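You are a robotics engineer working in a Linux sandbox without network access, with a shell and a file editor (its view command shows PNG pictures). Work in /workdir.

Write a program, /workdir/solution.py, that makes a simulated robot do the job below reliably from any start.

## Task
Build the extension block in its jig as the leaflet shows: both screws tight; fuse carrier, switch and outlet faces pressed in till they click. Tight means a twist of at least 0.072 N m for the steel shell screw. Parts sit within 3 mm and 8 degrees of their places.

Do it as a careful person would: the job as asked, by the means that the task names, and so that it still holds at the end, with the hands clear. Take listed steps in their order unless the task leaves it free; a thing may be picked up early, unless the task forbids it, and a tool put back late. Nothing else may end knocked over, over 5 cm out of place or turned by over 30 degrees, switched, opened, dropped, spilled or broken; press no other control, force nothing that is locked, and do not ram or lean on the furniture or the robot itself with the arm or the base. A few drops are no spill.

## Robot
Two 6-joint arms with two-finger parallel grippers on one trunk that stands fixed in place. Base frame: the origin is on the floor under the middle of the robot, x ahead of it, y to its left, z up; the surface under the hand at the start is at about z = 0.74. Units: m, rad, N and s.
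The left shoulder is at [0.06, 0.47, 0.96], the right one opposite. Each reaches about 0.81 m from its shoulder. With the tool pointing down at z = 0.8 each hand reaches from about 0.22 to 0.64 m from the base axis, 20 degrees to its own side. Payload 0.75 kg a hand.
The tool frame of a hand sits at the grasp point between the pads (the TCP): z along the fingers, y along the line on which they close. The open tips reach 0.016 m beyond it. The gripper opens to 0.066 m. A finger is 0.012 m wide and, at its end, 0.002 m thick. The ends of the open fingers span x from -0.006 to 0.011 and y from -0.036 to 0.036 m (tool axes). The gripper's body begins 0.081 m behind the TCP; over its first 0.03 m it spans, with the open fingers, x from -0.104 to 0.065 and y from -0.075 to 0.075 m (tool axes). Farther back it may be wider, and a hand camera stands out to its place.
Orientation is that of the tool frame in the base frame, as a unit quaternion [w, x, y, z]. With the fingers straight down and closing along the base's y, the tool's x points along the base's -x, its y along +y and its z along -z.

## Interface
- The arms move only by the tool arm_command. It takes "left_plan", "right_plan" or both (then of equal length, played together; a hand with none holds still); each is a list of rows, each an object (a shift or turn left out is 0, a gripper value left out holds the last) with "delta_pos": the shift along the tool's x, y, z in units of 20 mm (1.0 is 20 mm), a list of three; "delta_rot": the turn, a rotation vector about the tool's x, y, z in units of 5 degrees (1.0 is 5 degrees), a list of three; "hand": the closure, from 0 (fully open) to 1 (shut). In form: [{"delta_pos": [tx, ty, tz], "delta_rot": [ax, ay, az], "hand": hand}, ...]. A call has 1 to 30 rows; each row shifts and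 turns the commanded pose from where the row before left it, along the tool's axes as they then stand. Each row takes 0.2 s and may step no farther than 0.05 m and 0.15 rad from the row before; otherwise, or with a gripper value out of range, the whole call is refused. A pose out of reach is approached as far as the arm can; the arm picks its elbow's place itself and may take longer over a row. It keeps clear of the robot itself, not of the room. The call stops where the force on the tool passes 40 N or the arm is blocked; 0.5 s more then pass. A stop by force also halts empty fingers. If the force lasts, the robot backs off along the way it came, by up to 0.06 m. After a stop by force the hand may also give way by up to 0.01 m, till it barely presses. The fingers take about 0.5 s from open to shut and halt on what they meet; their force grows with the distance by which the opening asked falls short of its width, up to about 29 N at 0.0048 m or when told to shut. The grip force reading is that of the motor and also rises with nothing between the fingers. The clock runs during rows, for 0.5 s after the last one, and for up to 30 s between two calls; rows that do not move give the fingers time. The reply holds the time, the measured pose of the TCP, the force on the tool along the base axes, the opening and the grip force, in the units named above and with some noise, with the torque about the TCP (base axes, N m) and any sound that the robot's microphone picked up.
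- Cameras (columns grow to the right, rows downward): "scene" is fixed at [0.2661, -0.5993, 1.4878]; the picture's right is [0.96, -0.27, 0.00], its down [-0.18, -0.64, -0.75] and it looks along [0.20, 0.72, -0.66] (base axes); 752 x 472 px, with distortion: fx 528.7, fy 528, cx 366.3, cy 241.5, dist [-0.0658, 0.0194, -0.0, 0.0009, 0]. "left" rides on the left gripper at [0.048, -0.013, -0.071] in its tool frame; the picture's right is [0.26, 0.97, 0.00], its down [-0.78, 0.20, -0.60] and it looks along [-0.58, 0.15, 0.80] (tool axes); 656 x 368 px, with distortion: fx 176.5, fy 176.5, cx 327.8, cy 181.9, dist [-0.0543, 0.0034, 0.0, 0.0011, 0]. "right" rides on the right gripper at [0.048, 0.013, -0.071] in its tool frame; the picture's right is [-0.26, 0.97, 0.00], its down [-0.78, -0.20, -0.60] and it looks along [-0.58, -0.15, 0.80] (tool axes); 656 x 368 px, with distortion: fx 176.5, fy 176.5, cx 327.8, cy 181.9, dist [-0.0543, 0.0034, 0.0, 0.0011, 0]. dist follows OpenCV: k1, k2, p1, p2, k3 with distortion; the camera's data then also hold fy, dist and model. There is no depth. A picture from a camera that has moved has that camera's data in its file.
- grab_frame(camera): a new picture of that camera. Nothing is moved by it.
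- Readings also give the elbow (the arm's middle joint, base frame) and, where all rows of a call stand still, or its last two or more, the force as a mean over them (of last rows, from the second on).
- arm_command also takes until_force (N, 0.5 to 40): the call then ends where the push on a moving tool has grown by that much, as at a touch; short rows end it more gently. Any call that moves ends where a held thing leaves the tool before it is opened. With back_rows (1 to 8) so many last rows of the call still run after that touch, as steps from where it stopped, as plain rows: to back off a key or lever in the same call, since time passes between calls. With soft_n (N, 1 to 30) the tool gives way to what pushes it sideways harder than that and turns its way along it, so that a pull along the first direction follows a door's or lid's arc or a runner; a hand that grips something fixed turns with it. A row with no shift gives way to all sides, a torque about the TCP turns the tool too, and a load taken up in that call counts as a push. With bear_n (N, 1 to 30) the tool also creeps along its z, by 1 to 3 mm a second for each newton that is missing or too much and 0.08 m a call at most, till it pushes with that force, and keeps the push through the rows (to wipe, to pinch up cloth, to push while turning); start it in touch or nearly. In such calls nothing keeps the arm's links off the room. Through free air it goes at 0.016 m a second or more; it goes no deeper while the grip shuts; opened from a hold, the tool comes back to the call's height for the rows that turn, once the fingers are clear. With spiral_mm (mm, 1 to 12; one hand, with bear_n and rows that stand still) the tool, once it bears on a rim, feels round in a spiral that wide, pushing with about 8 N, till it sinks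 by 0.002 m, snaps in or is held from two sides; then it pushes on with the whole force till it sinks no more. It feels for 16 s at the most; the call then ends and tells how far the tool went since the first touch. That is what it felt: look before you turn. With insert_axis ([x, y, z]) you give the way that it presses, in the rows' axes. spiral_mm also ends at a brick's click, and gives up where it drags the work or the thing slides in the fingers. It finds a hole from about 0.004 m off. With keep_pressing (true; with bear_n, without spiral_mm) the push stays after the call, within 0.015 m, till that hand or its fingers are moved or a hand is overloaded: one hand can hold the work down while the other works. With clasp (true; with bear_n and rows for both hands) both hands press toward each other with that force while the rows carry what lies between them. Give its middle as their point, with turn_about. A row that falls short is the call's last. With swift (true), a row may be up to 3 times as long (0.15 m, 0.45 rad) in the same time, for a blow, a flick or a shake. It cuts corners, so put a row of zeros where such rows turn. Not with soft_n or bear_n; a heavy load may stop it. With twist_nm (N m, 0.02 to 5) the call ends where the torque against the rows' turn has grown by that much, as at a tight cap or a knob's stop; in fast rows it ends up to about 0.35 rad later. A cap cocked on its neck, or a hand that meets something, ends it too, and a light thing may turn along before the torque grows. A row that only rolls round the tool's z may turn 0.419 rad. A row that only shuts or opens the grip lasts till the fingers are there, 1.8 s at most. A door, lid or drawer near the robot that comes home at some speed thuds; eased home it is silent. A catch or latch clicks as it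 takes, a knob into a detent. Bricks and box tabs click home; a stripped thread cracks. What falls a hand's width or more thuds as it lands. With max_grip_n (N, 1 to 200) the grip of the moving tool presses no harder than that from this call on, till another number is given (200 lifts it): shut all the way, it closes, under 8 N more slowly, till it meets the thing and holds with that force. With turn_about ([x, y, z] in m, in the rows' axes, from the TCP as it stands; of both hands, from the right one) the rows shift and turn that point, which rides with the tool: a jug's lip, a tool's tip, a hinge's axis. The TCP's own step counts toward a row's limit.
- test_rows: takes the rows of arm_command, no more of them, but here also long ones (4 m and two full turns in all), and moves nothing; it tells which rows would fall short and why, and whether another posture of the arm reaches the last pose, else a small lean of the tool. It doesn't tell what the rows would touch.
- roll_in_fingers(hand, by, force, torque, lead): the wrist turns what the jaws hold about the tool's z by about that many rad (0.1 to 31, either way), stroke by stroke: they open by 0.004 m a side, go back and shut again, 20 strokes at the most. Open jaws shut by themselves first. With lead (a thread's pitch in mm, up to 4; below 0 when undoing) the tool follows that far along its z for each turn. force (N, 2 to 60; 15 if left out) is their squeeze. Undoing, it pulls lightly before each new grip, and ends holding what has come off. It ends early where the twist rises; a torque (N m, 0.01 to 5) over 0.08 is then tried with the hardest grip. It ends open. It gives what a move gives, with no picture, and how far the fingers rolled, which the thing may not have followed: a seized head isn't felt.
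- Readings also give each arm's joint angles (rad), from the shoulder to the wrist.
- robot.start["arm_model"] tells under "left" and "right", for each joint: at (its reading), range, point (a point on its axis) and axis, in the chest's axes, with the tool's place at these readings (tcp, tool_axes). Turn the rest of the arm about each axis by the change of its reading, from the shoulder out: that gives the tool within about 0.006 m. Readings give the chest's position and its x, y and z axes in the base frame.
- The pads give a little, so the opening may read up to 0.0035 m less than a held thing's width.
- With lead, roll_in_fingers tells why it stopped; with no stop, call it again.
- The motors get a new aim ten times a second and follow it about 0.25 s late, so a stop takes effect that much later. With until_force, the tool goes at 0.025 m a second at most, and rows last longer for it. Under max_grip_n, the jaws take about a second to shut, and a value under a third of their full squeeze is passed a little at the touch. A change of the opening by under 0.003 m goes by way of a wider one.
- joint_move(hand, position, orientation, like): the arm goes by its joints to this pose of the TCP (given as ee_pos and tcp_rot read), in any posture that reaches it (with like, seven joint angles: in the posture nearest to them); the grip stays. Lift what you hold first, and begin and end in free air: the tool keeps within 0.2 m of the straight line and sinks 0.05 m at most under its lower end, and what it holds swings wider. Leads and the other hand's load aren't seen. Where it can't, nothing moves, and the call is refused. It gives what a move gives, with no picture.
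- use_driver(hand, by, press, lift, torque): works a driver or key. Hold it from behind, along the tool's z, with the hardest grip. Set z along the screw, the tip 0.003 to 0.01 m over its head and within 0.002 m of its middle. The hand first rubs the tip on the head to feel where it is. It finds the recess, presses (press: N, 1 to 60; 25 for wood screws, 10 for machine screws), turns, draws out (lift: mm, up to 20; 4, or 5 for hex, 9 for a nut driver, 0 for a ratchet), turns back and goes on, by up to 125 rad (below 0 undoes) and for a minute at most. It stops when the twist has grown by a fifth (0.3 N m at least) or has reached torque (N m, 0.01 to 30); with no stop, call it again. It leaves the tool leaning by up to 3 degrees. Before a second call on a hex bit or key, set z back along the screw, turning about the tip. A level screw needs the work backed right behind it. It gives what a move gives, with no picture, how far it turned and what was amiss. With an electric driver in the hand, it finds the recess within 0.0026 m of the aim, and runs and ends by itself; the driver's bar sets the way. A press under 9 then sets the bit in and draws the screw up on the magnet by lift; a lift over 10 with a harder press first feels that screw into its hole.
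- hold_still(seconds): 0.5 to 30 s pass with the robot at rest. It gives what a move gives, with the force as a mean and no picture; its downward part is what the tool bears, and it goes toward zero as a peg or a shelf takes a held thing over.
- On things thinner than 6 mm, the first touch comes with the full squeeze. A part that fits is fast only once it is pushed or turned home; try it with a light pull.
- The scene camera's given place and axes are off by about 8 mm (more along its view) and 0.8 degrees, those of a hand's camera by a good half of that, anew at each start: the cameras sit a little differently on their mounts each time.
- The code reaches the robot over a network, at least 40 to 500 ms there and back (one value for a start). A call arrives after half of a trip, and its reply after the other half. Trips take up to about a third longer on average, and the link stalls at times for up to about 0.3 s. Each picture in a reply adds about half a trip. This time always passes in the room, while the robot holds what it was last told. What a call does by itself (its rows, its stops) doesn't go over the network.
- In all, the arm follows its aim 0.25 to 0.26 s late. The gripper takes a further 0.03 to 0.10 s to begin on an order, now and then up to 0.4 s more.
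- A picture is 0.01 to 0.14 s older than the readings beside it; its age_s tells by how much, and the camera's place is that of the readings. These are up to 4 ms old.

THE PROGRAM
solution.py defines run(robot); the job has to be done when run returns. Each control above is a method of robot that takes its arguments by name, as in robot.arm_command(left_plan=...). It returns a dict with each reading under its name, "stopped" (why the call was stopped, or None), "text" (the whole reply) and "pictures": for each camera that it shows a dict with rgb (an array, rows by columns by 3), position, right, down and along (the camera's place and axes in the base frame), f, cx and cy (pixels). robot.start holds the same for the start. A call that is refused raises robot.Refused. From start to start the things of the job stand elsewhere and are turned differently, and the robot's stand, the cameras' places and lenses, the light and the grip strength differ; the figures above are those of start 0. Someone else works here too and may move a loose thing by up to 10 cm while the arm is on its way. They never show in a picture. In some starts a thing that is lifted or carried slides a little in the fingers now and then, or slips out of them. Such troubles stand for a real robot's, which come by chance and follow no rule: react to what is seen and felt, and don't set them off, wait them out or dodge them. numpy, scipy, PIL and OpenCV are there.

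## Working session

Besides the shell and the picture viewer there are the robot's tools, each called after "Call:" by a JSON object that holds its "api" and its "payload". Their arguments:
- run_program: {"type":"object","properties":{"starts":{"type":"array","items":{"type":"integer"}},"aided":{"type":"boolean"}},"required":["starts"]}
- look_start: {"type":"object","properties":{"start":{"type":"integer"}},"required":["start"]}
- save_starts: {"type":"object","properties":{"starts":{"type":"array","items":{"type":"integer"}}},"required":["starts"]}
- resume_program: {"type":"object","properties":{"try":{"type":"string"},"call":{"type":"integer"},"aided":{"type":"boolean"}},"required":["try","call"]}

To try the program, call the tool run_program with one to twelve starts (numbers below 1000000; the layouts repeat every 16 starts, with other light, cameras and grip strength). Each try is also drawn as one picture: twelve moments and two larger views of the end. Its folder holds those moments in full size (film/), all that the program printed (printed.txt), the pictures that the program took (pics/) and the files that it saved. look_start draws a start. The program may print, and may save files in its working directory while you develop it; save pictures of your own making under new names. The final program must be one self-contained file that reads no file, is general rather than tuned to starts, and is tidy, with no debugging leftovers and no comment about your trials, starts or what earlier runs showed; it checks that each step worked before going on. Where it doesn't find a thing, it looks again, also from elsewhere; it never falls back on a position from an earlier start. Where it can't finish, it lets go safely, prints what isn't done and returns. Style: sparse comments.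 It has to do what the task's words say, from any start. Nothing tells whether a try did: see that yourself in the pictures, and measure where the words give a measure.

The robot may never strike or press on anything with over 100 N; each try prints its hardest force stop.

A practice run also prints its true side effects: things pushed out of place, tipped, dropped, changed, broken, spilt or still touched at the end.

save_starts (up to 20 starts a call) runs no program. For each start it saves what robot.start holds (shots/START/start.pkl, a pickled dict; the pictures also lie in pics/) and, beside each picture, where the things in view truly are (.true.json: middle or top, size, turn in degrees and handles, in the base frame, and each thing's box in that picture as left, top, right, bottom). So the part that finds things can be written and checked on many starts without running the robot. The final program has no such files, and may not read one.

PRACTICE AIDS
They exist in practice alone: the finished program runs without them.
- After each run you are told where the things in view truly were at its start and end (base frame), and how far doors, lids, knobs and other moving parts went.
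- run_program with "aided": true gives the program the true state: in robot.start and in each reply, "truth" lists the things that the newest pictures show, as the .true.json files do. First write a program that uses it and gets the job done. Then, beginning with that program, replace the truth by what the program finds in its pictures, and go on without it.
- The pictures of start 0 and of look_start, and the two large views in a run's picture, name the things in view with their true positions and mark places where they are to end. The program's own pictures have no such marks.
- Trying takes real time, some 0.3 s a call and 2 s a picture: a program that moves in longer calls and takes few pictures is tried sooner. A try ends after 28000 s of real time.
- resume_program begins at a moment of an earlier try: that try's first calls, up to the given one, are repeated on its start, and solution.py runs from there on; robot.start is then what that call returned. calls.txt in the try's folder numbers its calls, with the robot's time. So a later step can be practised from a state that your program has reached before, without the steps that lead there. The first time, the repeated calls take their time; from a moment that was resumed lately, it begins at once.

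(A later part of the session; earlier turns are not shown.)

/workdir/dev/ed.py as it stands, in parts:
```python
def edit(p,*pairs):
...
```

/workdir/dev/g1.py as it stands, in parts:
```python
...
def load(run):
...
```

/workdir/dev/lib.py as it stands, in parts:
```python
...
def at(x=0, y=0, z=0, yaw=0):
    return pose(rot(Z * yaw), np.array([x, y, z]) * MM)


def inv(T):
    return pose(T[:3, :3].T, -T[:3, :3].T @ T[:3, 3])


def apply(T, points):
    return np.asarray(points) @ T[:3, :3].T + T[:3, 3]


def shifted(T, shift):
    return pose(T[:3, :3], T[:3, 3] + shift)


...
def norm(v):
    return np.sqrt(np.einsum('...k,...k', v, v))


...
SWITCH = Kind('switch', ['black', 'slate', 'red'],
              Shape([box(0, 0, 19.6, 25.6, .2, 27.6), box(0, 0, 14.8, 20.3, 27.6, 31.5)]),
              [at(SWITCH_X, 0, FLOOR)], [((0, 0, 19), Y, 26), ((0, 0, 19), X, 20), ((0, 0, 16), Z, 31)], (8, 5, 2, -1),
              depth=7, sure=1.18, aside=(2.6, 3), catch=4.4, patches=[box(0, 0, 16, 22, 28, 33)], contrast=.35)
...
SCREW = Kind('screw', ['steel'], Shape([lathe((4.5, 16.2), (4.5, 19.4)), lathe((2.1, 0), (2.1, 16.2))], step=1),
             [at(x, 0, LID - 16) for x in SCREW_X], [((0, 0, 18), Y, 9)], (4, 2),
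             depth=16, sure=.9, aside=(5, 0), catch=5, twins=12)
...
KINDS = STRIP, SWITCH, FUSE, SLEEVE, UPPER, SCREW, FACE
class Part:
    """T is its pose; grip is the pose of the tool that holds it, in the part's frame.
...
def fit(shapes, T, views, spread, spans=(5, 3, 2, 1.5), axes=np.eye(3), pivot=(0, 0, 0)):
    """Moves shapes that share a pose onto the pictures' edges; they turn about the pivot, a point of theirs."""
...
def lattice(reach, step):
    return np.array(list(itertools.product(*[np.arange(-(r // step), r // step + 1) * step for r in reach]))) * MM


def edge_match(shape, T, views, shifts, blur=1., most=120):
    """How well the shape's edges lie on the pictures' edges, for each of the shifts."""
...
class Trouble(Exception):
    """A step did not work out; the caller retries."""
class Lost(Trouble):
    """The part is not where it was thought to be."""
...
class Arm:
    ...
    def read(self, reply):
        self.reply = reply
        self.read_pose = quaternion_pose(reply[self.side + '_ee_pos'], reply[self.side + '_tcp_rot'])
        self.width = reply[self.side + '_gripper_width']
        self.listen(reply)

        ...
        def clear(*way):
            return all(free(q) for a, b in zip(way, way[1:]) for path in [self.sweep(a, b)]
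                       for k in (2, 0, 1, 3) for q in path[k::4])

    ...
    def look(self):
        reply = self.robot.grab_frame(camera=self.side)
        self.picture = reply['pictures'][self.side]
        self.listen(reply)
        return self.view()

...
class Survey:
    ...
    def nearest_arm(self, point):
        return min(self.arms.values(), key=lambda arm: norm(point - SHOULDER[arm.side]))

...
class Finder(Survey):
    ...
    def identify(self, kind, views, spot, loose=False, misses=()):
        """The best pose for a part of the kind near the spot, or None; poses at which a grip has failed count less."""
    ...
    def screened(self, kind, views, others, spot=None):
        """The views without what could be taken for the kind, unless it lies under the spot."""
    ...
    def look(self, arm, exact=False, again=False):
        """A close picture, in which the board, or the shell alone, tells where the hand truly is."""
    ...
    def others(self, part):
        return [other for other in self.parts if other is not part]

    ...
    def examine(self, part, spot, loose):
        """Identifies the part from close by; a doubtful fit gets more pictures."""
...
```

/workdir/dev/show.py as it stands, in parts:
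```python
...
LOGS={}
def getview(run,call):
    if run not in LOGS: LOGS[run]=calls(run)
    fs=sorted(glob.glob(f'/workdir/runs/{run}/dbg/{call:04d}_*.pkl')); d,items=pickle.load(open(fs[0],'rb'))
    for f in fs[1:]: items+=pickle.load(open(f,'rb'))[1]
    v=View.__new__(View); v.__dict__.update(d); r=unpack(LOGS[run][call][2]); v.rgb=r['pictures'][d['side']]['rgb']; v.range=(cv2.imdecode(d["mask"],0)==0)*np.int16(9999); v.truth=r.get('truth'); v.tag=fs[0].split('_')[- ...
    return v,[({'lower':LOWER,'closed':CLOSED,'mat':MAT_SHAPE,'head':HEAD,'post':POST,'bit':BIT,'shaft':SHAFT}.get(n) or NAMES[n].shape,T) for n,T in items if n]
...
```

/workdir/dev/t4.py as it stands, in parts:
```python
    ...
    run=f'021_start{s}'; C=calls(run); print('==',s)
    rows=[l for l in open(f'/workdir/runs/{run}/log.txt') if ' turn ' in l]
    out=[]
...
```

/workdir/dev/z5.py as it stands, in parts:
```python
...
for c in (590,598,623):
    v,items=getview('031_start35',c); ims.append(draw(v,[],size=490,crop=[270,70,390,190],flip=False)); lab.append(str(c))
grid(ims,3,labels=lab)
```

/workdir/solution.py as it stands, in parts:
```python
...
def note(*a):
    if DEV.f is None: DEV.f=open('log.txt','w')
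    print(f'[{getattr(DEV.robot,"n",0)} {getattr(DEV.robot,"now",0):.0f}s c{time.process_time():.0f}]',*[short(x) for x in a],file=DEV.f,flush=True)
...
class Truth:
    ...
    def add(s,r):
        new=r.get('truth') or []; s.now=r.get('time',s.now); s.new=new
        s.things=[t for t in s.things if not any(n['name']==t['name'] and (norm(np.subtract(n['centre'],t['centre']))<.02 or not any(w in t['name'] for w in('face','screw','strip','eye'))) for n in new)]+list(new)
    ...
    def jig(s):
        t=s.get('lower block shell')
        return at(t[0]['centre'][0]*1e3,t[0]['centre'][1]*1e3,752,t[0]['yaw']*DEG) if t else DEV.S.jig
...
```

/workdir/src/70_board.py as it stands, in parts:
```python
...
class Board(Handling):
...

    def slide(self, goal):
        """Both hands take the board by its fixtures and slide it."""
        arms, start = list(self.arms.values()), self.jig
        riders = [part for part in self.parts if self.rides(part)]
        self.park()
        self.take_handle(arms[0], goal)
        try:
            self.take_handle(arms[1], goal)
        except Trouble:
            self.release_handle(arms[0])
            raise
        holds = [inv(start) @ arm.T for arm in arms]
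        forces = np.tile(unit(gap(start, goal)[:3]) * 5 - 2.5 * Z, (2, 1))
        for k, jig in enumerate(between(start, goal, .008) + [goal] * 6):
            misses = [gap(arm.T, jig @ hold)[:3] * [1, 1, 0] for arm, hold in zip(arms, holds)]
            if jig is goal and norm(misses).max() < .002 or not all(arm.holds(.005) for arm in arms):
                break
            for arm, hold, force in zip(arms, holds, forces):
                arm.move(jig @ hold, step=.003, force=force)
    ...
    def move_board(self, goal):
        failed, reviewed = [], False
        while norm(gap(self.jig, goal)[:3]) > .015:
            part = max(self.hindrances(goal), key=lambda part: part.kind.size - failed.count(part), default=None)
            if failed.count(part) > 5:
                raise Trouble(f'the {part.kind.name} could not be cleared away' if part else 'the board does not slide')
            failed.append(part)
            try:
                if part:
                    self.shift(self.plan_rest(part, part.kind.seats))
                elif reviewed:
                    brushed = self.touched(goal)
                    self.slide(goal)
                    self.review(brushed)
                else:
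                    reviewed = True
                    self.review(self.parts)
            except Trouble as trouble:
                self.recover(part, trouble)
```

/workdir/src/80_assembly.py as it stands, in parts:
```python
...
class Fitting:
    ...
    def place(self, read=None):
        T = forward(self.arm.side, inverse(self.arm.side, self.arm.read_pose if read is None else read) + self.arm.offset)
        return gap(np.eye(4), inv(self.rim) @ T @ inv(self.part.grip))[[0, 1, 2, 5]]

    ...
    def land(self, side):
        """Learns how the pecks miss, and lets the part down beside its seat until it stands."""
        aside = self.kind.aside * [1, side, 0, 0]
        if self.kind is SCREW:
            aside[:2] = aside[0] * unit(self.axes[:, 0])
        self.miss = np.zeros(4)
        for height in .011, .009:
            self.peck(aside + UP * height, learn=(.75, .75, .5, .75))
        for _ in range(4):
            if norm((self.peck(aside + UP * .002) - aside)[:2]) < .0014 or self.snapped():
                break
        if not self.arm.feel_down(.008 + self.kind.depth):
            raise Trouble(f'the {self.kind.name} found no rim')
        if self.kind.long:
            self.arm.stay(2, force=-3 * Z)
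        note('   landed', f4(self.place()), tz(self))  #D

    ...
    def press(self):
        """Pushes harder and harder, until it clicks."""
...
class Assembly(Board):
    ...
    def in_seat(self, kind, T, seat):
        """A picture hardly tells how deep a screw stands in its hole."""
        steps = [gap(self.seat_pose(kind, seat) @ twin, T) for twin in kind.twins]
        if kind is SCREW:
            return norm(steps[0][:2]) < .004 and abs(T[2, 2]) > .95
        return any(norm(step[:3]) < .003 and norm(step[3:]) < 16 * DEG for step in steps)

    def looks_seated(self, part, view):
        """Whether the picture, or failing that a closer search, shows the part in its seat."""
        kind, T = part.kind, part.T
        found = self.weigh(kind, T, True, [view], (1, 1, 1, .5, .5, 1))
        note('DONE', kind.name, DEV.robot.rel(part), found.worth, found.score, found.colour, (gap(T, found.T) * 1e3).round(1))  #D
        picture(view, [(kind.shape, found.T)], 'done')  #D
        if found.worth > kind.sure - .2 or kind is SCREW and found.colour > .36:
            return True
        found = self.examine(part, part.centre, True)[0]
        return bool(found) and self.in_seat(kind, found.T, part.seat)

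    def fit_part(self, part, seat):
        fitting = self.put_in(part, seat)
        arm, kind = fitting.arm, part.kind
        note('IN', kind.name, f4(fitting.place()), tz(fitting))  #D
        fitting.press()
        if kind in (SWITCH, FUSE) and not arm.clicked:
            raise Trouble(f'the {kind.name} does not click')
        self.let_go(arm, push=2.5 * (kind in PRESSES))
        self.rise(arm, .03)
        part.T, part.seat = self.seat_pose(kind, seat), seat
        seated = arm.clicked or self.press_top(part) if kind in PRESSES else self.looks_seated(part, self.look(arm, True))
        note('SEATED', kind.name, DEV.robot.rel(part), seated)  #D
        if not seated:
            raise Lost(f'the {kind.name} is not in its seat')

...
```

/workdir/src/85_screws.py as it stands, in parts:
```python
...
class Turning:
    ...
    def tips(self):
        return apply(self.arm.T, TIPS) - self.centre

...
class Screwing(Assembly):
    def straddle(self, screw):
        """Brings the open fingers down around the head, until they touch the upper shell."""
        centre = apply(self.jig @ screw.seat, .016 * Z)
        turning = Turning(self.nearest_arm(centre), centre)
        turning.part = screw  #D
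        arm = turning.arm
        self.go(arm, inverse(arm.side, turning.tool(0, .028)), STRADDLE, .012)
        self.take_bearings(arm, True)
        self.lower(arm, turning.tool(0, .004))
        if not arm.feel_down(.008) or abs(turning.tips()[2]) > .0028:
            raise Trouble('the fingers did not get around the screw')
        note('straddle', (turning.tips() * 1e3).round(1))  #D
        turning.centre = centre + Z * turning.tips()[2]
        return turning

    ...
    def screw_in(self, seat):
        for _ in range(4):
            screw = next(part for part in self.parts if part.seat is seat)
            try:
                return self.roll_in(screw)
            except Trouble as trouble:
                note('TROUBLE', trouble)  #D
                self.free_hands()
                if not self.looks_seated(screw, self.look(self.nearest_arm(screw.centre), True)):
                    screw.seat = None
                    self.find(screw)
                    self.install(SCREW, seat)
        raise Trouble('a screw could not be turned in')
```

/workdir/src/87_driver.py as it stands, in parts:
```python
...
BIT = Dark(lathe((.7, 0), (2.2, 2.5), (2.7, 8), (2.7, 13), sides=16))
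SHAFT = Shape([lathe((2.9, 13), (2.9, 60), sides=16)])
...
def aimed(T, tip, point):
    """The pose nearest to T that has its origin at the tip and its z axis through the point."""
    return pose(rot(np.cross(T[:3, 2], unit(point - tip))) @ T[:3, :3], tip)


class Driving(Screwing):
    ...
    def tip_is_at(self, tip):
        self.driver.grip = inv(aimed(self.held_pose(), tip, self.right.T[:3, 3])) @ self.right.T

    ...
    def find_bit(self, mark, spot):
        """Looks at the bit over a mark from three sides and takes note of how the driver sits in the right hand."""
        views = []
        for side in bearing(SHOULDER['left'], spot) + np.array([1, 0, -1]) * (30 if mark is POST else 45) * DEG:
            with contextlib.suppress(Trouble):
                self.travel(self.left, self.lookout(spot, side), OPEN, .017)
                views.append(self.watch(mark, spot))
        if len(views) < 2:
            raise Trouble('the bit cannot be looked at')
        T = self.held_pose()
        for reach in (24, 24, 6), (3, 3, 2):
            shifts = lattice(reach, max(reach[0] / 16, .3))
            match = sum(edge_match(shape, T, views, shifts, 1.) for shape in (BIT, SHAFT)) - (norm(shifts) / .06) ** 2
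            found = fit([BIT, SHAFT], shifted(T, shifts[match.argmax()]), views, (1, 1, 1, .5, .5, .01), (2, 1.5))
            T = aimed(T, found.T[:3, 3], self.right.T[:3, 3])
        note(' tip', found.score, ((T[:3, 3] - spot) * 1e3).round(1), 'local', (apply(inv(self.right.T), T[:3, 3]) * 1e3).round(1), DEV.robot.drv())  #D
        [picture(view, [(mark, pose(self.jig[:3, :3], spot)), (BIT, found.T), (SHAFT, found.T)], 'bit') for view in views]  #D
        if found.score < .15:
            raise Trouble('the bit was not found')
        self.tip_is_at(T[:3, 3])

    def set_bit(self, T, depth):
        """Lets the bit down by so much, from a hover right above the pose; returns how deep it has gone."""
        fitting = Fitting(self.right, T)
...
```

View /workdir/v/a.png

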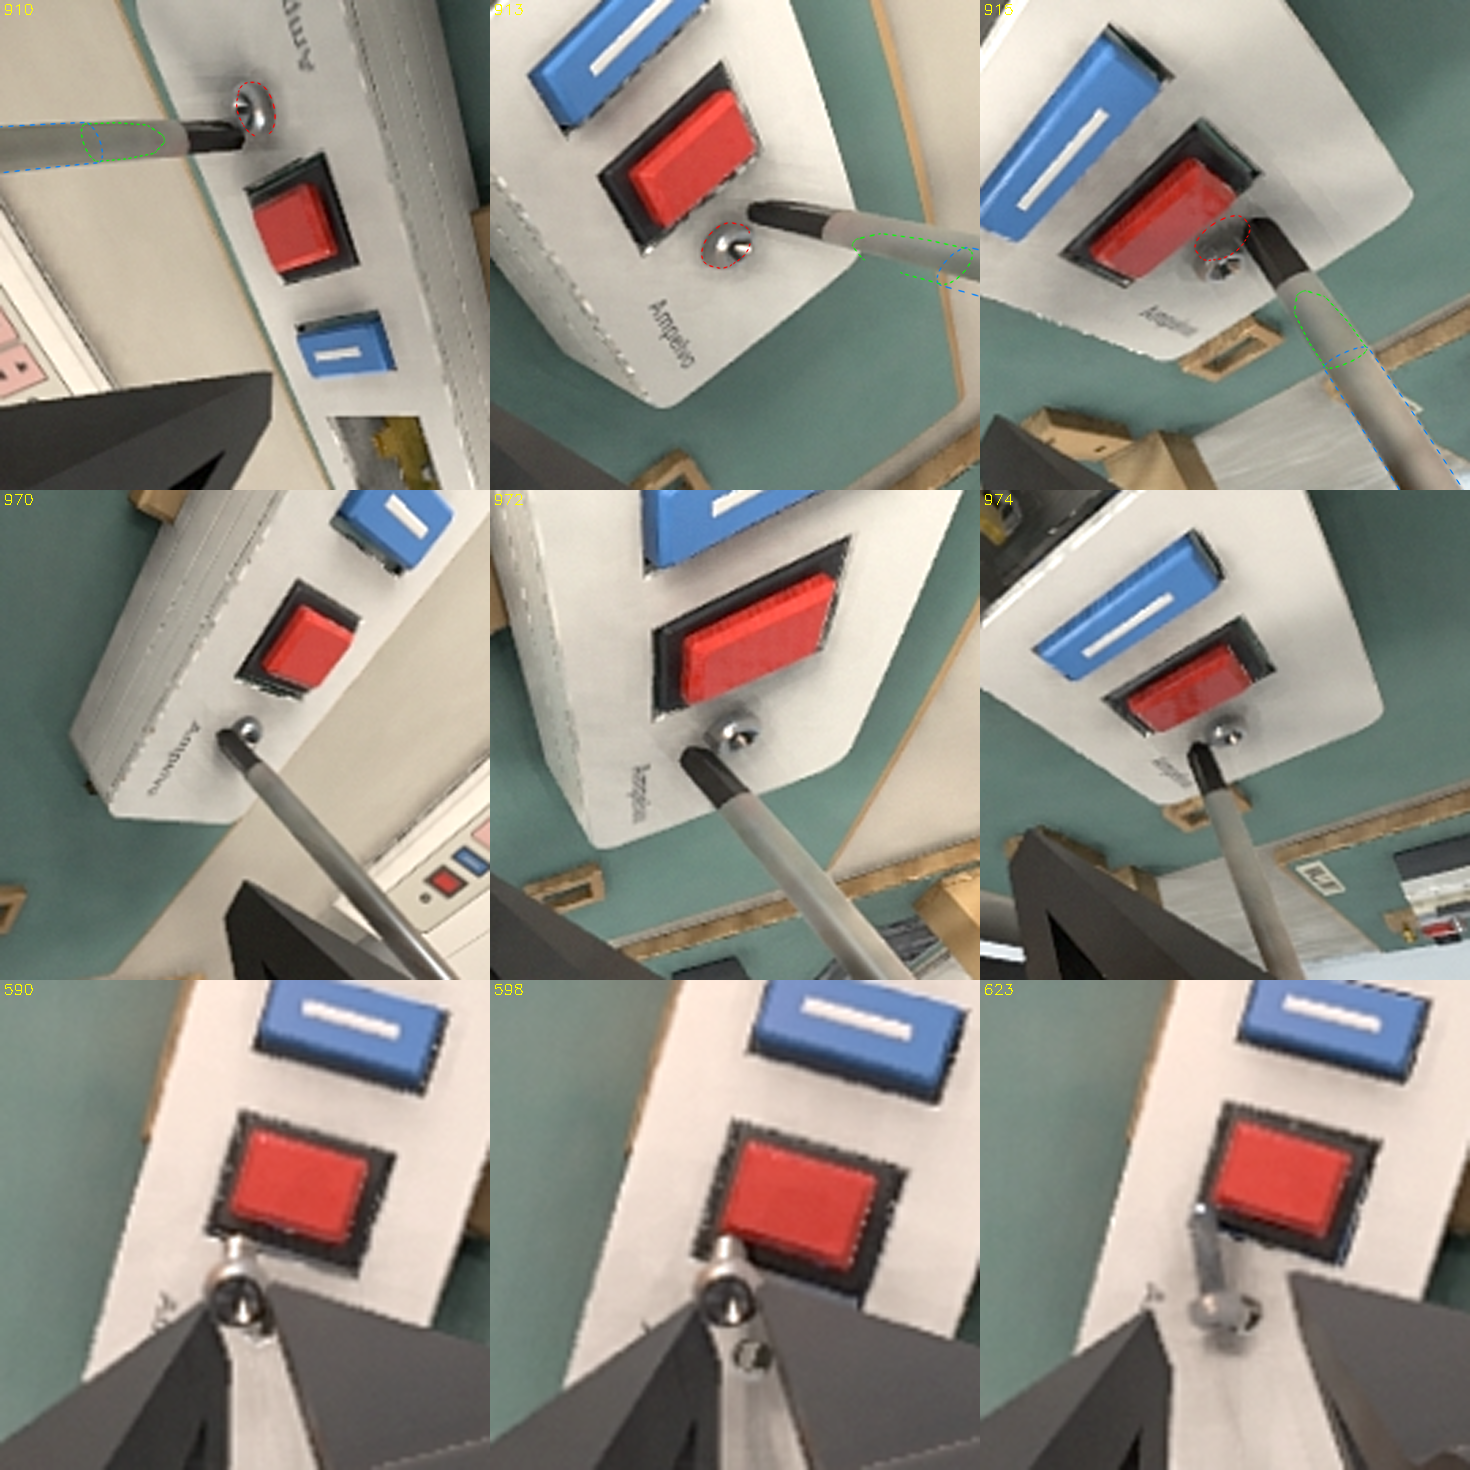

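```bash
cd /workdir/dev; cp -r ../src src_bak_1930; cat > e9.py <<'E'
from ed import edit
edit('87_driver.py',
("""        for reach in (24, 24, 6), (3, 3, 2):
            shifts = lattice(reach, max(reach[0] / 16, .3))
""","""        for shifts in lattice((24, 24, 6), 1.5), lattice((4, 4, 20), 1) - .012 * Z, lattice((3, 3, 2), .3):
"""),
("""            raise Trouble('the bit was not found')
        self.tip_is_at(T[:3, 3])
""","""            raise Trouble('the bit was not found')
        self.tip_is_at(T[:3, 3])
        if T[2, 3] < spot[2] + .001:
            raise Trouble('the screwdriver has slid down in the fingers')
"""))
edit('85_screws.py',
("abs(turning.tips()[2]) > .0028:","not -.005 < turning.tips()[2] < .0028:"),
("""        for _ in range(4):
            screw = next""","""        for attempt in range(6):
            screw = next"""),
("self.look(self.nearest_arm(screw.centre), True)):","self.look(self.nearest_arm(screw.centre), True), attempt % 2):"))
edit('80_assembly.py',
('''    def looks_seated(self, part, view):
        """Whether the picture, or failing that a closer search, shows the part in its seat."""''',
'''    def looks_seated(self, part, view, doubt=False):
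        """Whether the picture, or in doubt a closer search, shows the part in its seat."""'''),
("""        if found.worth > kind.sure - .2 or kind is SCREW and found.colour > .36:
            return True
        found = self.examine(part, part.centre, True)[0]
        return bool(found) and self.in_seat(kind, found.T, part.seat)
""","""        likely = found.worth > kind.sure - .2 or kind is SCREW and found.colour > .36
        if likely and not doubt:
            return True
        found = self.examine(part, part.centre, True)[0]
        return self.in_seat(kind, found.T, part.seat) if found else likely
"""),
("""        fitting.press()
        if kind in (SWITCH""","""        if kind is SCREW and fitting.place()[2] < -.014:
            raise Lost('the screw has swung over between the pads')
        fitting.press()
        if kind in (SWITCH"""))
E
PYTHONPATH=. python3 e9.py; python3 build.py dev
cat > z6.py <<'E'
from show import *
import re
for run in sys.argv[1:]:
    L=open(f'/workdir/runs/{run}/log.txt').read().split('\n'); cs=[]
    for l in L:
        if ' watch ' in l: cs.append(int(l[1:].split()[0]))
        if ' tip ' in l and 'local' in l:
            vs=[]
            for c in cs:
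                v,items=getview(run,c); d,it=pickle.load(open(f'/workdir/runs/{run}/dbg/{c:04d}_bit.pkl','rb')); v.T=d['T']; vs.append(v)
            spot=it[0][1][:3,3]; T0=T=it[1][1]; top=apply(T,.16*Z); t=time.time()
            for shifts in lattice((4, 4, 20), 1) - .012 * Z, lattice((3, 3, 2), .3):
                match = sum(edge_match(shape, T, vs, shifts, 1.) for shape in (BIT, SHAFT)) - (norm(shifts) / .06) ** 2
                if len(shifts)==9*9*41: k=match.argmax(); margin=match[k]-match[abs(shifts[:,2]-shifts[k,2])>.006].max()
                found = fit([BIT, SHAFT], shifted(T, shifts[match.argmax()]), vs, (1, 1, 1, .5, .5, .01), (2, 1.5))
                T = aimed(T, found.T[:3, 3], top)
            print(run,cs[-1],((T[:3,3]-T0[:3,3])*1e3).round(1),((T[:3,3]-spot)*1e3).round(1),round(found.score,2),'margin',round(margin,2),l.split('drv')[-1],round(time.time()-t,1),flush=True); cs=[]
    LOGS.clear()
E
(timeout 50 python3 z6.py 031_start39 031_start32 031_start44 031_start41 > /tmp/a.txt 2>&1 &) ; timeout 50 python3 z6.py 031_start47 031_start61 031_start43 031_start36 > /tmp/b.txt 2>&1; sleep 2; cat /tmp/a.txt /tmp/b.txt
```

```text
031_start39 643 [-0.1  0.   0.2] [ 1.4 -4.6  8.5] 0.4 margin 0.3  [-104.    1.] z41 t2 0.5
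031_start39 681 [ 0.  -0.3 -0.1] [-1.1  6.4 10.2] 0.51 margin 0.38  [237. -99.] z66 t3 0.4
031_start39 699 [-0.1 -0.1 -0. ] [ 4.6 -3.3  8.4] 0.49 margin 0.44  [239. -95.] z66 t3 0.4
031_start39 718 [-0. -0.  0.] [-2.4  0.6 10.7] 0.6 margin 0.43  [239. -99.] z67 t1 0.4
031_start39 736 [ 0.1 -0.3 -0.1] [ 0.5 -1.9  8.3] 0.56 margin 0.35  [241. -99.] z64 t2 0.4
031_start39 755 [ 0.  -0.2 -0.3] [ 0.2 -2.6  8.7] 0.53 margin 0.4  [ 241. -100.] z65 t2 0.5
031_start39 915 [  3.3  -0.2 -21.4] [ 8.   2.2 -4. ] 0.41 margin 0.1  [75.  4.] z29 t5 0.4
031_start39 974 [  3.9  -1.8 -17.8] [-7.3 -1.7 -3.4] 0.57 margin 0.4  [77. -3.] z29 t4 0.4
031_start39 1002 [ 0.4 -1.1 -1.5] [ -3.8 -20.4   3.4] 0.18 margin 0.06  [ 85. -13.] z26 t-2 0.4
031_start39 1027 [-0.  0. -0.] [-5.4 -7.4 13.9] 0.29 margin 0.06  [ 77. -11.] z32 t4 0.4
031_start39 1051 [ 0.1 -0.  -0.1] [  2.2 -11.1   9.1] 0.24 margin 0.08  [ 73. -12.] z19 t6 0.4
031_start39 1071 [-0.  -0.1 -0. ] [-0.5 -5.2  9.1] 0.21 margin 0.05  [222. -94.] z43 t9 0.4
031_start32 712 [-0.1  0.   0.1] [ 0.3 -2.1  8.5] 0.48 margin 0.32  [-101.    3.] z41 t2 0.4
031_start32 756 [-0.1  0.1 -0. ] [-0.1  5.3 10. ] 0.45 margin 0.36  [241. -95.] z67 t3 0.4
031_start32 773 [-0. -0. -0.] [ 2.7 -3.6  9.6] 0.52 margin 0.47  [244. -94.] z67 t3 0.4
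031_start32 906 [-0.1 -0.1 -0.4] [ 7.1  0.4 17.6] 0.28 margin 0.23  [74.  6.] z50 t3 0.4
031_start32 935 [-0.1  0.  -0. ] [ 0.3  4.3 15. ] 0.46 margin 0.33  [241. -93.] z71 t2 0.3
031_start32 954 [-0.1  0.1  0.1] [-3.5  2.5 10. ] 0.56 margin 0.47  [243. -95.] z66 t1 0.3
031_start32 973 [-1.2  1.2  0.4] [-1.3 -1.3 11.7] 0.44 margin 0.36  [245. -93.] z68 t1 0.3
031_start44 841 [0.1 0.1 3.3] [-2.7 -5.7  8. ] 0.42 margin 0.29  [-102.   -1.] z37 t1 0.4
031_start44 877 [-0.1  0.  -0.1] [ 4.4 -2.6 13.2] 0.46 margin 0.39  [-101.    4.] z46 t4 0.4
031_start44 916 [ 0.  -0.2 -0. ] [-0.7  6.9 12.6] 0.49 margin 0.42  [ 238. -101.] z68 t3 0.3
031_start44 936 [-0.1 -0.   0. ] [ 5.2 -4.2  8.5] 0.47 margin 0.4  [240. -98.] z66 t4 0.3
031_start44 1060 [ 0.  -0.3 -0.1] [ 9.2 -1.4 11.2] 0.36 margin 0.39  [76.  6.] z44 t4 0.4
031_start44 1085 [-0.1  0.   0.2] [-5.8  6.1  9.9] 0.55 margin 0.44  [241. -98.] z65 t1 0.3
031_start44 1106 [-0.2  0.2 -0. ] [-1.4 -2.5  8.6] 0.49 margin 0.48  [245. -95.] z65 t1 0.5
031_start41 724 [-0.1  0.1  0. ] [ 0.5 -7.9  6.2] 0.54 margin 0.31  [-98.   2.] z40 t2 0.4
031_start41 758 [0.5 1.9 0.6] [-2.   5.6 11.5] 0.37 margin 0.34  [ 238. -104.] z67 t5 0.3
031_start41 876 [ 0.1 -0.1  0. ] [ 8.8  1.5 10.9] 0.37 margin 0.34  [76.  3.] z45 t3 0.3
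031_start41 904 [-0.1 -0.1 -0. ] [-2.6  6.8 12.5] 0.5 margin 0.4  [ 237. -101.] z68 t5 0.3
031_start47 690 [-0.2  0.1  0.1] [ 1.4 -5.9  6.6] 0.4 margin 0.3  [-102.    1.] z41 t2 0.5
031_start47 726 [-0.   0.1  0.2] [-0.7  5.4 11.4] 0.49 margin 0.36  [ 239. -101.] z67 t4 0.4
031_start47 744 [-0. -0. -0.] [ 3.1  0.4 10.8] 0.47 margin 0.3  [239. -98.] z68 t3 0.3
031_start47 870 [-0.2  0.1  0.1] [ 6.5 -2.1 14. ] 0.36 margin 0.39  [78.  1.] z47 t3 0.4
031_start47 892 [-0.   0.  -0.1] [-1.8  5.5 10.6] 0.55 margin 0.4  [240. -96.] z66 t3 0.3
031_start47 915 [-0.1 -0.1  0.1] [ 0.1 -1.5 10.1] 0.48 margin 0.4  [242. -96.] z69 t2 0.3
031_start61 712 [-0.2  0.1  0.2] [-0.  -8.  10.3] 0.58 margin 0.43  [-101.    1.] z43 t1 0.5
031_start61 778 [ 0.  -0.2  0. ] [-4.   1.9  9.9] 0.37 margin 0.39  [-107.   -4.] z42 t4 0.4
031_start61 810 [ 0.1 -0.5 -0.2] [-1.8 10.2  7.9] 0.55 margin 0.33  [ 233. -110.] z64 t3 0.4
031_start61 827 [-0.1 -0.7 -0.2] [2.2 0.5 9.9] 0.48 margin 0.37  [ 236. -107.] z67 t1 0.3
031_start61 961 [-0.1  0.   0. ] [ 8.3 -5.2 14.9] 0.47 margin 0.36  [86.  2.] z47 t1 0.3
031_start61 992 [ 0.  -0.2  0. ] [-4.4  7.  10.2] 0.57 margin 0.38  [ 238. -106.] z66 t5 0.4
031_start43 794 [-0.2  0.1 -0.2] [ 3.2 -3.9 11.4] 0.49 margin 0.44  [-104.    3.] z44 t2 0.4
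031_start43 829 [-0.1  0.1  0.1] [-2.3  4.2  8.2] 0.44 margin 0.43  [-104.    0.] z40 t5 0.4
031_start43 871 [ 0.  -0.1 -0. ] [-6.7  7.1  8.2] 0.45 margin 0.37  [ 236. -103.] z64 t2 0.3
031_start43 892 [ 0.  -0.1  0. ] [-0.4 -2.8 10.9] 0.46 margin 0.31  [ 242. -101.] z66 t2 0.3
031_start43 1025 [-0.1 -0.1 -0. ] [10.2 -0.  17.3] 0.47 margin 0.55  [76.  4.] z49 t4 0.2
031_start43 1047 [ 0.1 -0.2 -0. ] [-2.  11.  16.5] 0.45 margin 0.37  [236. -99.] z73 t4 0.3
031_start43 1071 [ 0.1 -0.3 -0.3] [-4.3 -3.7  6.6] 0.53 margin 0.31  [ 242. -100.] z62 t1 0.3
031_start43 1090 [ 0.1 -0.3 -0.1] [ 1.2 -1.1  8.1] 0.43 margin 0.32  [242. -98.] z62 t3 0.4
031_start43 1108 [ 0.1 -0.1 -0. ] [-3.6  1.9  9.1] 0.44 margin 0.29  [ 239. -101.] z64 t2 0.3
031_start43 1127 [ 0.2 -0.5 -0.2] [ 2.8 -2.5  9.4] 0.47 margin 0.39  [242. -97.] z65 t4 0.3
031_start36 606 [ 0.2 -0.   0.3] [-2.7 -3.4  7.2] 0.36 margin 0.37  [-105.   -4.] z40 t2 0.4
031_start36 650 [0.3 0.1 0. ] [-1.7  7.6 13. ] 0.38 margin 0.38  [ 238. -103.] z68 t5 0.4
031_start36 670 [ 0.  -0.3 -0.1] [ 5.9 -2.  10.5] 0.46 margin 0.41  [241. -98.] z65 t8 0.3
031_start36 811 [-0.1  0.  -0. ] [ 1.2 -0.6  9.1] 0.48 margin 0.39  [76.  3.] z40 t3 0.3
031_start36 852 [ 0.  -0.3 -0. ] [-0.1  6.8 10.4] 0.55 margin 0.42  [ 240. -100.] z65 t3 0.3
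```

```bash
cd /workdir/dev; grep -n "def examine" -A75 ../src/55_finding.py; cat build.py; cat dryall.sh; ls *.py | tr '\n' ' '
```

```text
323:    def examine(self, part, spot, loose):
324-        """Identifies the part from close by; a doubtful fit gets more pictures."""
325-        kind, views = part.kind, []
326-        spot = np.r_[spot[:2], min(spot[2], self.jig[2, 3] + .025)]
327-        for _ in range(2):
328-            views += self.inspect(spot, 400 * kind.size + 8, (.12 + .3 * kind.size, .17 + .3 * kind.size))
329-            found = self.identify(kind, self.screened(kind, views, self.others(part), spot), spot, loose, part.misses)
330-            note('  find', kind.name, found and (found.worth, found.score, found.colour), found and DEV.robot.err(kind, found.T))  #D
331-            [picture(view, [(kind.shape, found.T)], 'find') for view in views[-3:] if found]  #D
332-            if not found:
333-                break
334-            spot = apply(found.T, kind.middle)
335-            if not kind.sure - .35 < found.worth < kind.sure - .05:
336-                break
337-        return found, views
338-
339-    def find(self, part, views=(), spots=None):
340-        """Looks for a part until close pictures confirm it: where it was, then around there, then everywhere."""
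341-        kind, views, loose = part.kind, list(views), not views
342-        spots, tried, fits = [part.centre] if spots is None else spots, [], []
343-        for scope in 'near', 'wide', None:
344-            for spot in spots:
345-                found, close = self.examine(part, spot, loose)
346-                if found and found.worth > kind.sure - .13:
347-                    return part.place(found.T)
348-                views, tried, fits = views + close, tried + [spot], fits + [found] * bool(found)
349-            if scope == 'near':
350-                views += self.inspect(part.centre, 120, (.17, .28))
351-            elif fits and best_of(fits).worth > kind.sure - .25:
352-                break
353-            elif scope == 'wide':
354-                views = [self.look(arm) for arm in self.arms.values() for _ in self.tour_half(arm)]
355-            spots = [apply(found.T, kind.middle) for found in self.detect(kind, views, self.others(part), 1, loose, 0)
356-                     if found.worth > kind.sure - .45] if scope else []
357-            spots = [spot for spot in spots if all(norm(spot - old) > .008 for old in tried)][:2 + (scope == 'wide')]
358-        if not fits or best_of(fits).worth < kind.sure - .35:
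359-            part.missing = True
360-            raise Trouble(f'the {kind.name} was not found')
361-        part.place(best_of(fits).T)
362-
363-    def take_stock(self):
364-        doubts = []
365-        for kind in FACE, FUSE, SWITCH, STRIP, UPPER, SLEEVE, SCREW:
366-            count = len(kind.seats)
367-            found = self.detect(kind, self.views, self.parts, count)
368-            spare = [apply(f.T, kind.middle) for f in found[count:count + 2]]
369-            for k in range(count):
370-                part = Part(kind, found[k].T if k < len(found) else self.jig @ at(*FREE_MIDDLE))
371-                self.parts.append(part)
372-                note('stock', kind.name, k < len(found) and (round(found[k].worth, 2), found[k].flat), DEV.robot.err(kind, part.T))  #D
373-                if k >= len(found) or found[k].worth < kind.sure or part.T[2, 2] < .99:
374-                    doubts.append((part, [part.centre] + spare))
375-        for view in self.views:
376-            view.cache.clear()
377-        for part, spots in doubts:
378-            with contextlib.suppress(Trouble):
379-                self.find(part, self.views, spots)
380-        self.views = []
381-
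382-    def review(self, parts):
383-        """Looks whether the loose parts still lie where they did, and finds those that don't."""
384-        loose, views = [part for part in parts if part.seat is None and not part.missing], []
385-        for arm in self.arms.values():
386-            points = np.array([part.centre for part in loose if self.nearest_arm(part.centre) is arm])
387-            if len(points):
388-                views += [self.look(arm) for _ in self.tour(arm, points, min(1 + len(points) // 2, 3), (.18, .3), .04)]
389-        for part in loose:
390-            seen = agreement(part.kind, part.T, self.screened(part.kind, views, self.others(part), part.centre))[0]
391-            note('review', part.kind.name, seen, DEV.robot.err(part.kind, part.T))  #D
392-            if seen < .12:
393-                with contextlib.suppress(Trouble):
394-                    self.find(part)
"""build.py [dev|final|expN]"""
import glob,sys,re
src=''.join(open(f).read() for f in sorted(glob.glob('/workdir/src/[0-9]*.py'))).rstrip()+'\n'
open('/workdir/dev/lib.py','w').write(src)
aid=open('/workdir/dev/aid.py').read()
if len(sys.argv)>1:
    if sys.argv[1]=='final': out=''.join(l for l in src.splitlines(True) if not l.rstrip().endswith('#D'))
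    elif sys.argv[1]=='dev': out=src+'\n\n'+aid
    else: out=src+'\n\n'+open(f'/workdir/dev/{sys.argv[1]}.py').read().replace('#AID',aid).replace('from lib import *','')
    compile(out,'solution','exec'); open('/workdir/solution.py','w').write(out)
cd /workdir/dev; echo "$@" | tr ' ' '\n' | xargs -P2 -I{} sh -c 'timeout 280 python3 dry.py {} 2>&1 | tail -3 | tr "\n" " "; echo "L{} shifts $(grep -c "set down" /tmp/dry{}/log.txt) $(grep TROUBLE /tmp/dry{}/log.txt | cut -d] -f2 | sort | uniq -c | tr -s " \n" " ") costs $(grep -E "\] pick" /tmp/dry{}/log.txt | sed -E "s/.*pick (.*) (left|right) cost ([0-9.]+).*/\1:\3/" | awk -F: "\$2>3" | tr "\n" " ")"'
a1.py a2.py a3.py a4.py a5.py a6.py a7.py a8.py a9.py aid.py aimlog.py ba.py build.py c1.py c2.py c3.py c4.py cam.py cl.py crop.py cs.py d1.py d2.py d4.py d5.py d6.py d7.py d8.py dbg.py dry.py e1.py e2.py e3.py e4.py e5.py e6.py e7.py e8.py e9.py ed.py exp1.py exp10.py exp2.py exp3.py exp30.py exp31.py exp32.py exp33.py exp34.py exp35.py exp36.py exp4.py exp5.py exp6.py exp7.py exp8.py exp9.py f1.py f2.py f3.py f4.py fitlib.py g1.py g2.py g3.py g4.py g5.py g6.py h1.py h2.py h3.py h4.py h5.py h6.py h7.py h8.py h9.py j1.py j2.py k1.py k2.py k3.py k4.py k40.py k41.py k5.py k6.py k7.py kin.py lay.py lib.py m1.py m2.py m3.py m4.py m5.py m6.py mem.py mkclose.py mkdata.py mkposes.py models.py mont.py qlog.py rec.py s1.py s2.py s3.py sc.py show.py st.py t1.py t2.py t3.py t4.py v1.py z.py z1.py z2.py z3.py z4.py z5.py z6.py z7.py zz.py 
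```

```bash
cd /workdir/dev; cat > z8.py <<'E'
from show import *
import lib
lib.note=lambda *a:None
for run,cs in (('031_start35',(854,863,876)),('031_start35',(903,907)),('031_start39',(773,785,801))):
    vs=[getview(run,c)[0] for c in cs]; v=vs[0]
    F=Finder.__new__(Finder); F.jig=F.home=v.jig; F.parts=[]
    for n,T,s in v.parts:
        k=[k for k in KINDS if k.name==n][0]; p=Part(k,T); p.seat=k.seats[0] if s else None; F.parts.append(p)
    p=min((p for p in F.parts if p.kind is SCREW),key=lambda p:norm(p.centre-(v.jig@at(79,0,29))[:3,3]))
    try:
        f=F.identify(SCREW,F.screened(SCREW,vs,F.others(p),p.centre),p.centre,True,[])
        print(run,cs,f and (round(f.worth,2),(apply(inv(v.jig)@f.T,SCREW.middle)*1e3).round(),round(f.T[2,2],2)))
    except Exception as e: print(repr(e))
E
(timeout 40 python3 z8.py > /tmp/a.txt 2>&1 &); python3 build.py final; cd /workdir; python3 - <<'E'
import ast,builtins,re,collections
s=open('solution.py').read(); t=ast.parse(s)
defs=set(dir(builtins)); loads=collections.Counter()
for n in ast.walk(t):
    if isinstance(n,ast.Name): (loads.update([n.id]) if isinstance(n.ctx,ast.Load) else defs.add(n.id))
    elif isinstance(n,(ast.FunctionDef,ast.ClassDef)): defs.add(n.name)
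    elif isinstance(n,ast.arg): defs.add(n.arg)
    elif isinstance(n,ast.alias): defs.add((n.asname or n.name).split('.')[0])
    elif isinstance(n,ast.ExceptHandler) and n.name: defs.add(n.name)
    elif isinstance(n,ast.Attribute): loads.update(['.'+n.attr])
print('undefined',[k for k in loads if k[0]!='.' and k not in defs])
print('unused',[k for k in defs-set(dir(builtins)) if not loads[k] and not loads['.'+k]])
for f in ast.walk(t):
    if isinstance(f,ast.FunctionDef):
        st={n.id for n in ast.walk(f) if isinstance(n,ast.Name) and isinstance(n.ctx,ast.Store)}|{n.name for n in ast.walk(f) if isinstance(n,ast.ExceptHandler) and n.name}|{a.arg for a in f.args.args}
        ld={n.id for n in ast.walk(f) if isinstance(n,ast.Name) and isinstance(n.ctx,ast.Load)}
        if st-ld-{'_','self'}: print(f.name,st-ld-{'_','self'})
print(len(s.split('\n')))
E
head -22 solution.py; grep -nE "open\(|truth|DEV|pickle|print\(" solution.py; grep -n "#" solution.py | grep -v -- "-----"; cd dev; timeout 100 python3 dry.py 4 2>&1 | tail -3; cat /tmp/a.txt
```

```text
undefined []
unused ['run', '_']
slide {'k'}
screw_in {'trouble'}
2726
"""Builds the extension block: finds the parts, pulls the jig within reach, assembles, pushes the jig back."""
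import contextlib
import copy
import functools
import itertools
import re
from types import SimpleNamespace as Record

import cv2
import numpy as np
from scipy.spatial import ConvexHull
from scipy.spatial.transform import Rotation

MM = 1e-3
DEG = np.pi / 180
X, Y, Z = np.eye(3)
RANDOM = np.random.default_rng(0)


# ---------------------------------------------------------------- geometry

def rot(vector):
2644:            print('The screwdriver is not back in its stand.')
2719:        print(f'Stopped: {trouble!r}.')
2721:        print('Not done:', ', '.join(f'{step.action} {step.kind.name}' for step in steps))
2725:        print(f'The board may not be back in its place: {trouble!r}.')
276:# The jig's frame: origin under the middle of the lower shell, x toward the cord, y away from the robot.
304:# A finger in the tool's axes, from its pad's plane outward; the lines are its outline as the hand's camera sees it.
1205:# Red over green, blue over green and brightness, as logarithms relative to the mat: their means and spreads.
1595:PATIENCE = 3800  # s, after which nothing is retried
1596:TRAIL = .07  # the share of the board's way by which loose parts slip back on it
2451:FINAL_TWIST, MOST_FRICTION = .22, .15  # N m; the wrist's reading needs a wide margin over the 0.072 asked for
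2453:# Only the right hand reaches the stand. From behind it reaches the right screw, from the side the left one too.
    solution.run(f); print(sys.argv[1],'cpu',round(time.process_time()),'time',round(f.t),'calls',f.n,'pics',f.p)
                                                   ^^^^
NameError: name 'time' is not defined. Did you mean: 'aimed'? Or did you forget to import 'time'?
AttributeError("'NoneType' object has no attribute 'mat_colour'")
AttributeError("'NoneType' object has no attribute 'mat_colour'")
AttributeError("'NoneType' object has no attribute 'mat_colour'")
```

```bash
cd /workdir; grep -B4 -A3 "stopped on its way" runs/031_start47/log.txt | cut -c1-260; grep -c "heard: .*thud" runs/031_*/log.txt; grep -hE ">> " runs/031_*/log.txt | cut -d']' -f2 | sed -E 's/[0-9]+/N/g' | cut -c1-150 | sort | uniq -c | sort -rn | head
```

```text
[997 1763s c65]    lower [0.7 0.5 0.3]
[997 1763s c65]   at [ 0.7  0.5  0.3 -2.7 -4.1  0.1]
[998 1765s c65]   width 37.7 [ 1.7 -0.4 -0.3 -4.2 -8.5  1.2]
[1000 1773s c65]    >> arm_command stopped in row 30 (left hand): the held thing left the tool; the commanded pose is now the measured one stopped in row 30 (left hand): the held thing left the tool; the commanded pose is now the measured one
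[1000 1773s c65] TROUBLE the arm was stopped on its way
[1004 1779s c65]    look 0.75 244 [-0.3 -0.9  0.7  4.8 -0.7 -1.7]
[1006 1782s c65]    look 0.71 282 [-0.6  0.2  0.8 -3.  -3.3 -0.3]
[1008 1786s c66]    look 0.68 274 [-0.3 -1.5  1.2  4.6  4.5 -0.2]
--
[1016 1795s c66]    lower [-0.8  0.9 -0.9]
[1017 1796s c66]   at [-0.2 -1.4 -0.5 -5.7  1.2 -1. ]
[1018 1797s c66]   width 29.6 [ 0.6 -2.1  0.3 -8.5  1.   0.7]
[1020 1805s c66]    >> arm_command stopped in row 23 (left hand): the held thing left the tool; the commanded pose is now the measured one stopped in row 23 (left hand): the held thing left the tool; the commanded pose is now the measured one
[1020 1805s c66] TROUBLE the arm was stopped on its way
[1024 1811s c67]    look 0.64 410 [ 0.8 -1.9  1.2  4.6  4.6  6.8]
[1026 1815s c67]    look 0.69 536 [ 0.6 -1.1  0.  -6.   1.9  1.4]
[1028 1820s c67]    look 0.64 372 [ 1.1 -1.  -0.  -4.3 -2.4  2.8]
runs/031_start32/log.txt:0
runs/031_start35/log.txt:0
runs/031_start36/log.txt:0
runs/031_start39/log.txt:0
runs/031_start40/log.txt:0
runs/031_start41/log.txt:0
runs/031_start43/log.txt:0
runs/031_start44/log.txt:0
runs/031_start47/log.txt:0
runs/031_start54/log.txt:0
runs/031_start61/log.txt:0
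    163     >> arm_command  stops so far: N, the hardest at N N
     60     >> arm_command  heard: snap
     11     >> joint_move  stops so far: N, the hardest at N N
      8     >> arm_command  heard: pop
      3     >> arm_command  heard: snap stops so far: N, the hardest at N N
      2     >> arm_command stopped in row N (right hand): the held thing left the tool; the commanded pose is now the measured one stopped in row N (right han
      2     >> arm_command stopped in row N (left hand): the held thing left the tool; the commanded pose is now the measured one stopped in row N (left hand)
      1     >> arm_command stopped in row N (right hand): the force on the tool passed its limit at N N (the readings are from after the stop); the commanded 
```

```bash
cd /workdir/dev; grep -n "def slide" -A32 ../src/70_board.py | grep -n -E "\bk\b"; PYTHONPATH=. python3 - <<'E'
from ed import edit
edit('85_screws.py',("""            except Trouble as trouble:
                note('TROUBLE', trouble)  #D
""","""            except Trouble:
                note('TROUBLE', sys.exc_info()[1])  #D
"""))
import re
s=open('/workdir/src/70_board.py').read()
i=s.index('def slide'); j=s.index('\n    def ',i) if '\n    def ' in s[i:] else len(s)
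body=s[i:j]
if len(re.findall(r'\bk\b',body))==1:
    open('/workdir/src/70_board.py','w').write(s[:i]+re.sub(r'\bfor k in\b','for _ in',body)+s[j:])
E
python3 build.py final; sed -i '1i import time' dry.py; timeout 100 python3 dry.py 7 2>&1 | tail -4; grep -c "#D" ../solution.py; grep -n "swung over\|slid down\|attempt % 2" ../solution.py
```

```text
14:52-        for k, jig in enumerate(between(start, goal, .008) + [goal] * 6):
Not done: tighten screw, tighten screw
7 cpu 34 time 1737 calls 995 pics 132
0
2301:            raise Lost('the screw has swung over between the pads')
2439:                if not self.looks_seated(screw, self.look(self.nearest_arm(screw.centre), True), attempt % 2):
2579:            raise Trouble('the screwdriver has slid down in the fingers')
```

```bash
cd /workdir/dev; sed -i 's/for k, jig in enumerate(between(start, goal, .008) + \[goal\] \* 6):/for jig in between(start, goal, .008) + [goal] * 6:/' ../src/70_board.py; python3 build.py final; grep -n "def slide" -A30 ../solution.py; cp ../solution.py final_C.py
```

```text
1941:    def slide(self, goal):
1942-        """Both hands take the board by its fixtures and slide it."""
1943-        arms, start = list(self.arms.values()), self.jig
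1944-        riders = [part for part in self.parts if self.rides(part)]
1945-        self.park()
1946-        self.take_handle(arms[0], goal)
1947-        try:
1948-            self.take_handle(arms[1], goal)
1949-        except Trouble:
1950-            self.release_handle(arms[0])
1951-            raise
1952-        holds = [inv(start) @ arm.T for arm in arms]
1953-        forces = np.tile(unit(gap(start, goal)[:3]) * 5 - 2.5 * Z, (2, 1))
1954-        for jig in between(start, goal, .008) + [goal] * 6:
1955-            misses = [gap(arm.T, jig @ hold)[:3] * [1, 1, 0] for arm, hold in zip(arms, holds)]
1956-            if jig is goal and norm(misses).max() < .002 or not all(arm.holds(.005) for arm in arms):
1957-                break
1958-            for arm, hold, force in zip(arms, holds, forces):
1959-                arm.move(jig @ hold, step=.003, force=force)
1960-            for arm, hold, force in zip(arms, holds, forces):
1961-                force += gap(arm.T, jig @ hold)[:3] * [150, 150, 900] + .4 * Z
1962-                force[:] = np.clip(force, [-14, -14, -9], [14, 14, -2.5])
1963-        ends = [arm.T for arm in arms]
1964-        for arm in arms:
1965-            arm.goal = arm.q
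1966-            arm.stay(2)
1967-        for arm in arms:
1968-            self.release_handle(arm)
1969-        self.jig = shifted(goal, np.mean([gap(goal @ hold, end)[:3] for hold, end in zip(holds, ends)], 0) * [1, 1, 0])
1970-        for part in riders:
1971-            trail = TRAIL * (part.seat is None and part.kind not in (STRIP, SCREW))
```

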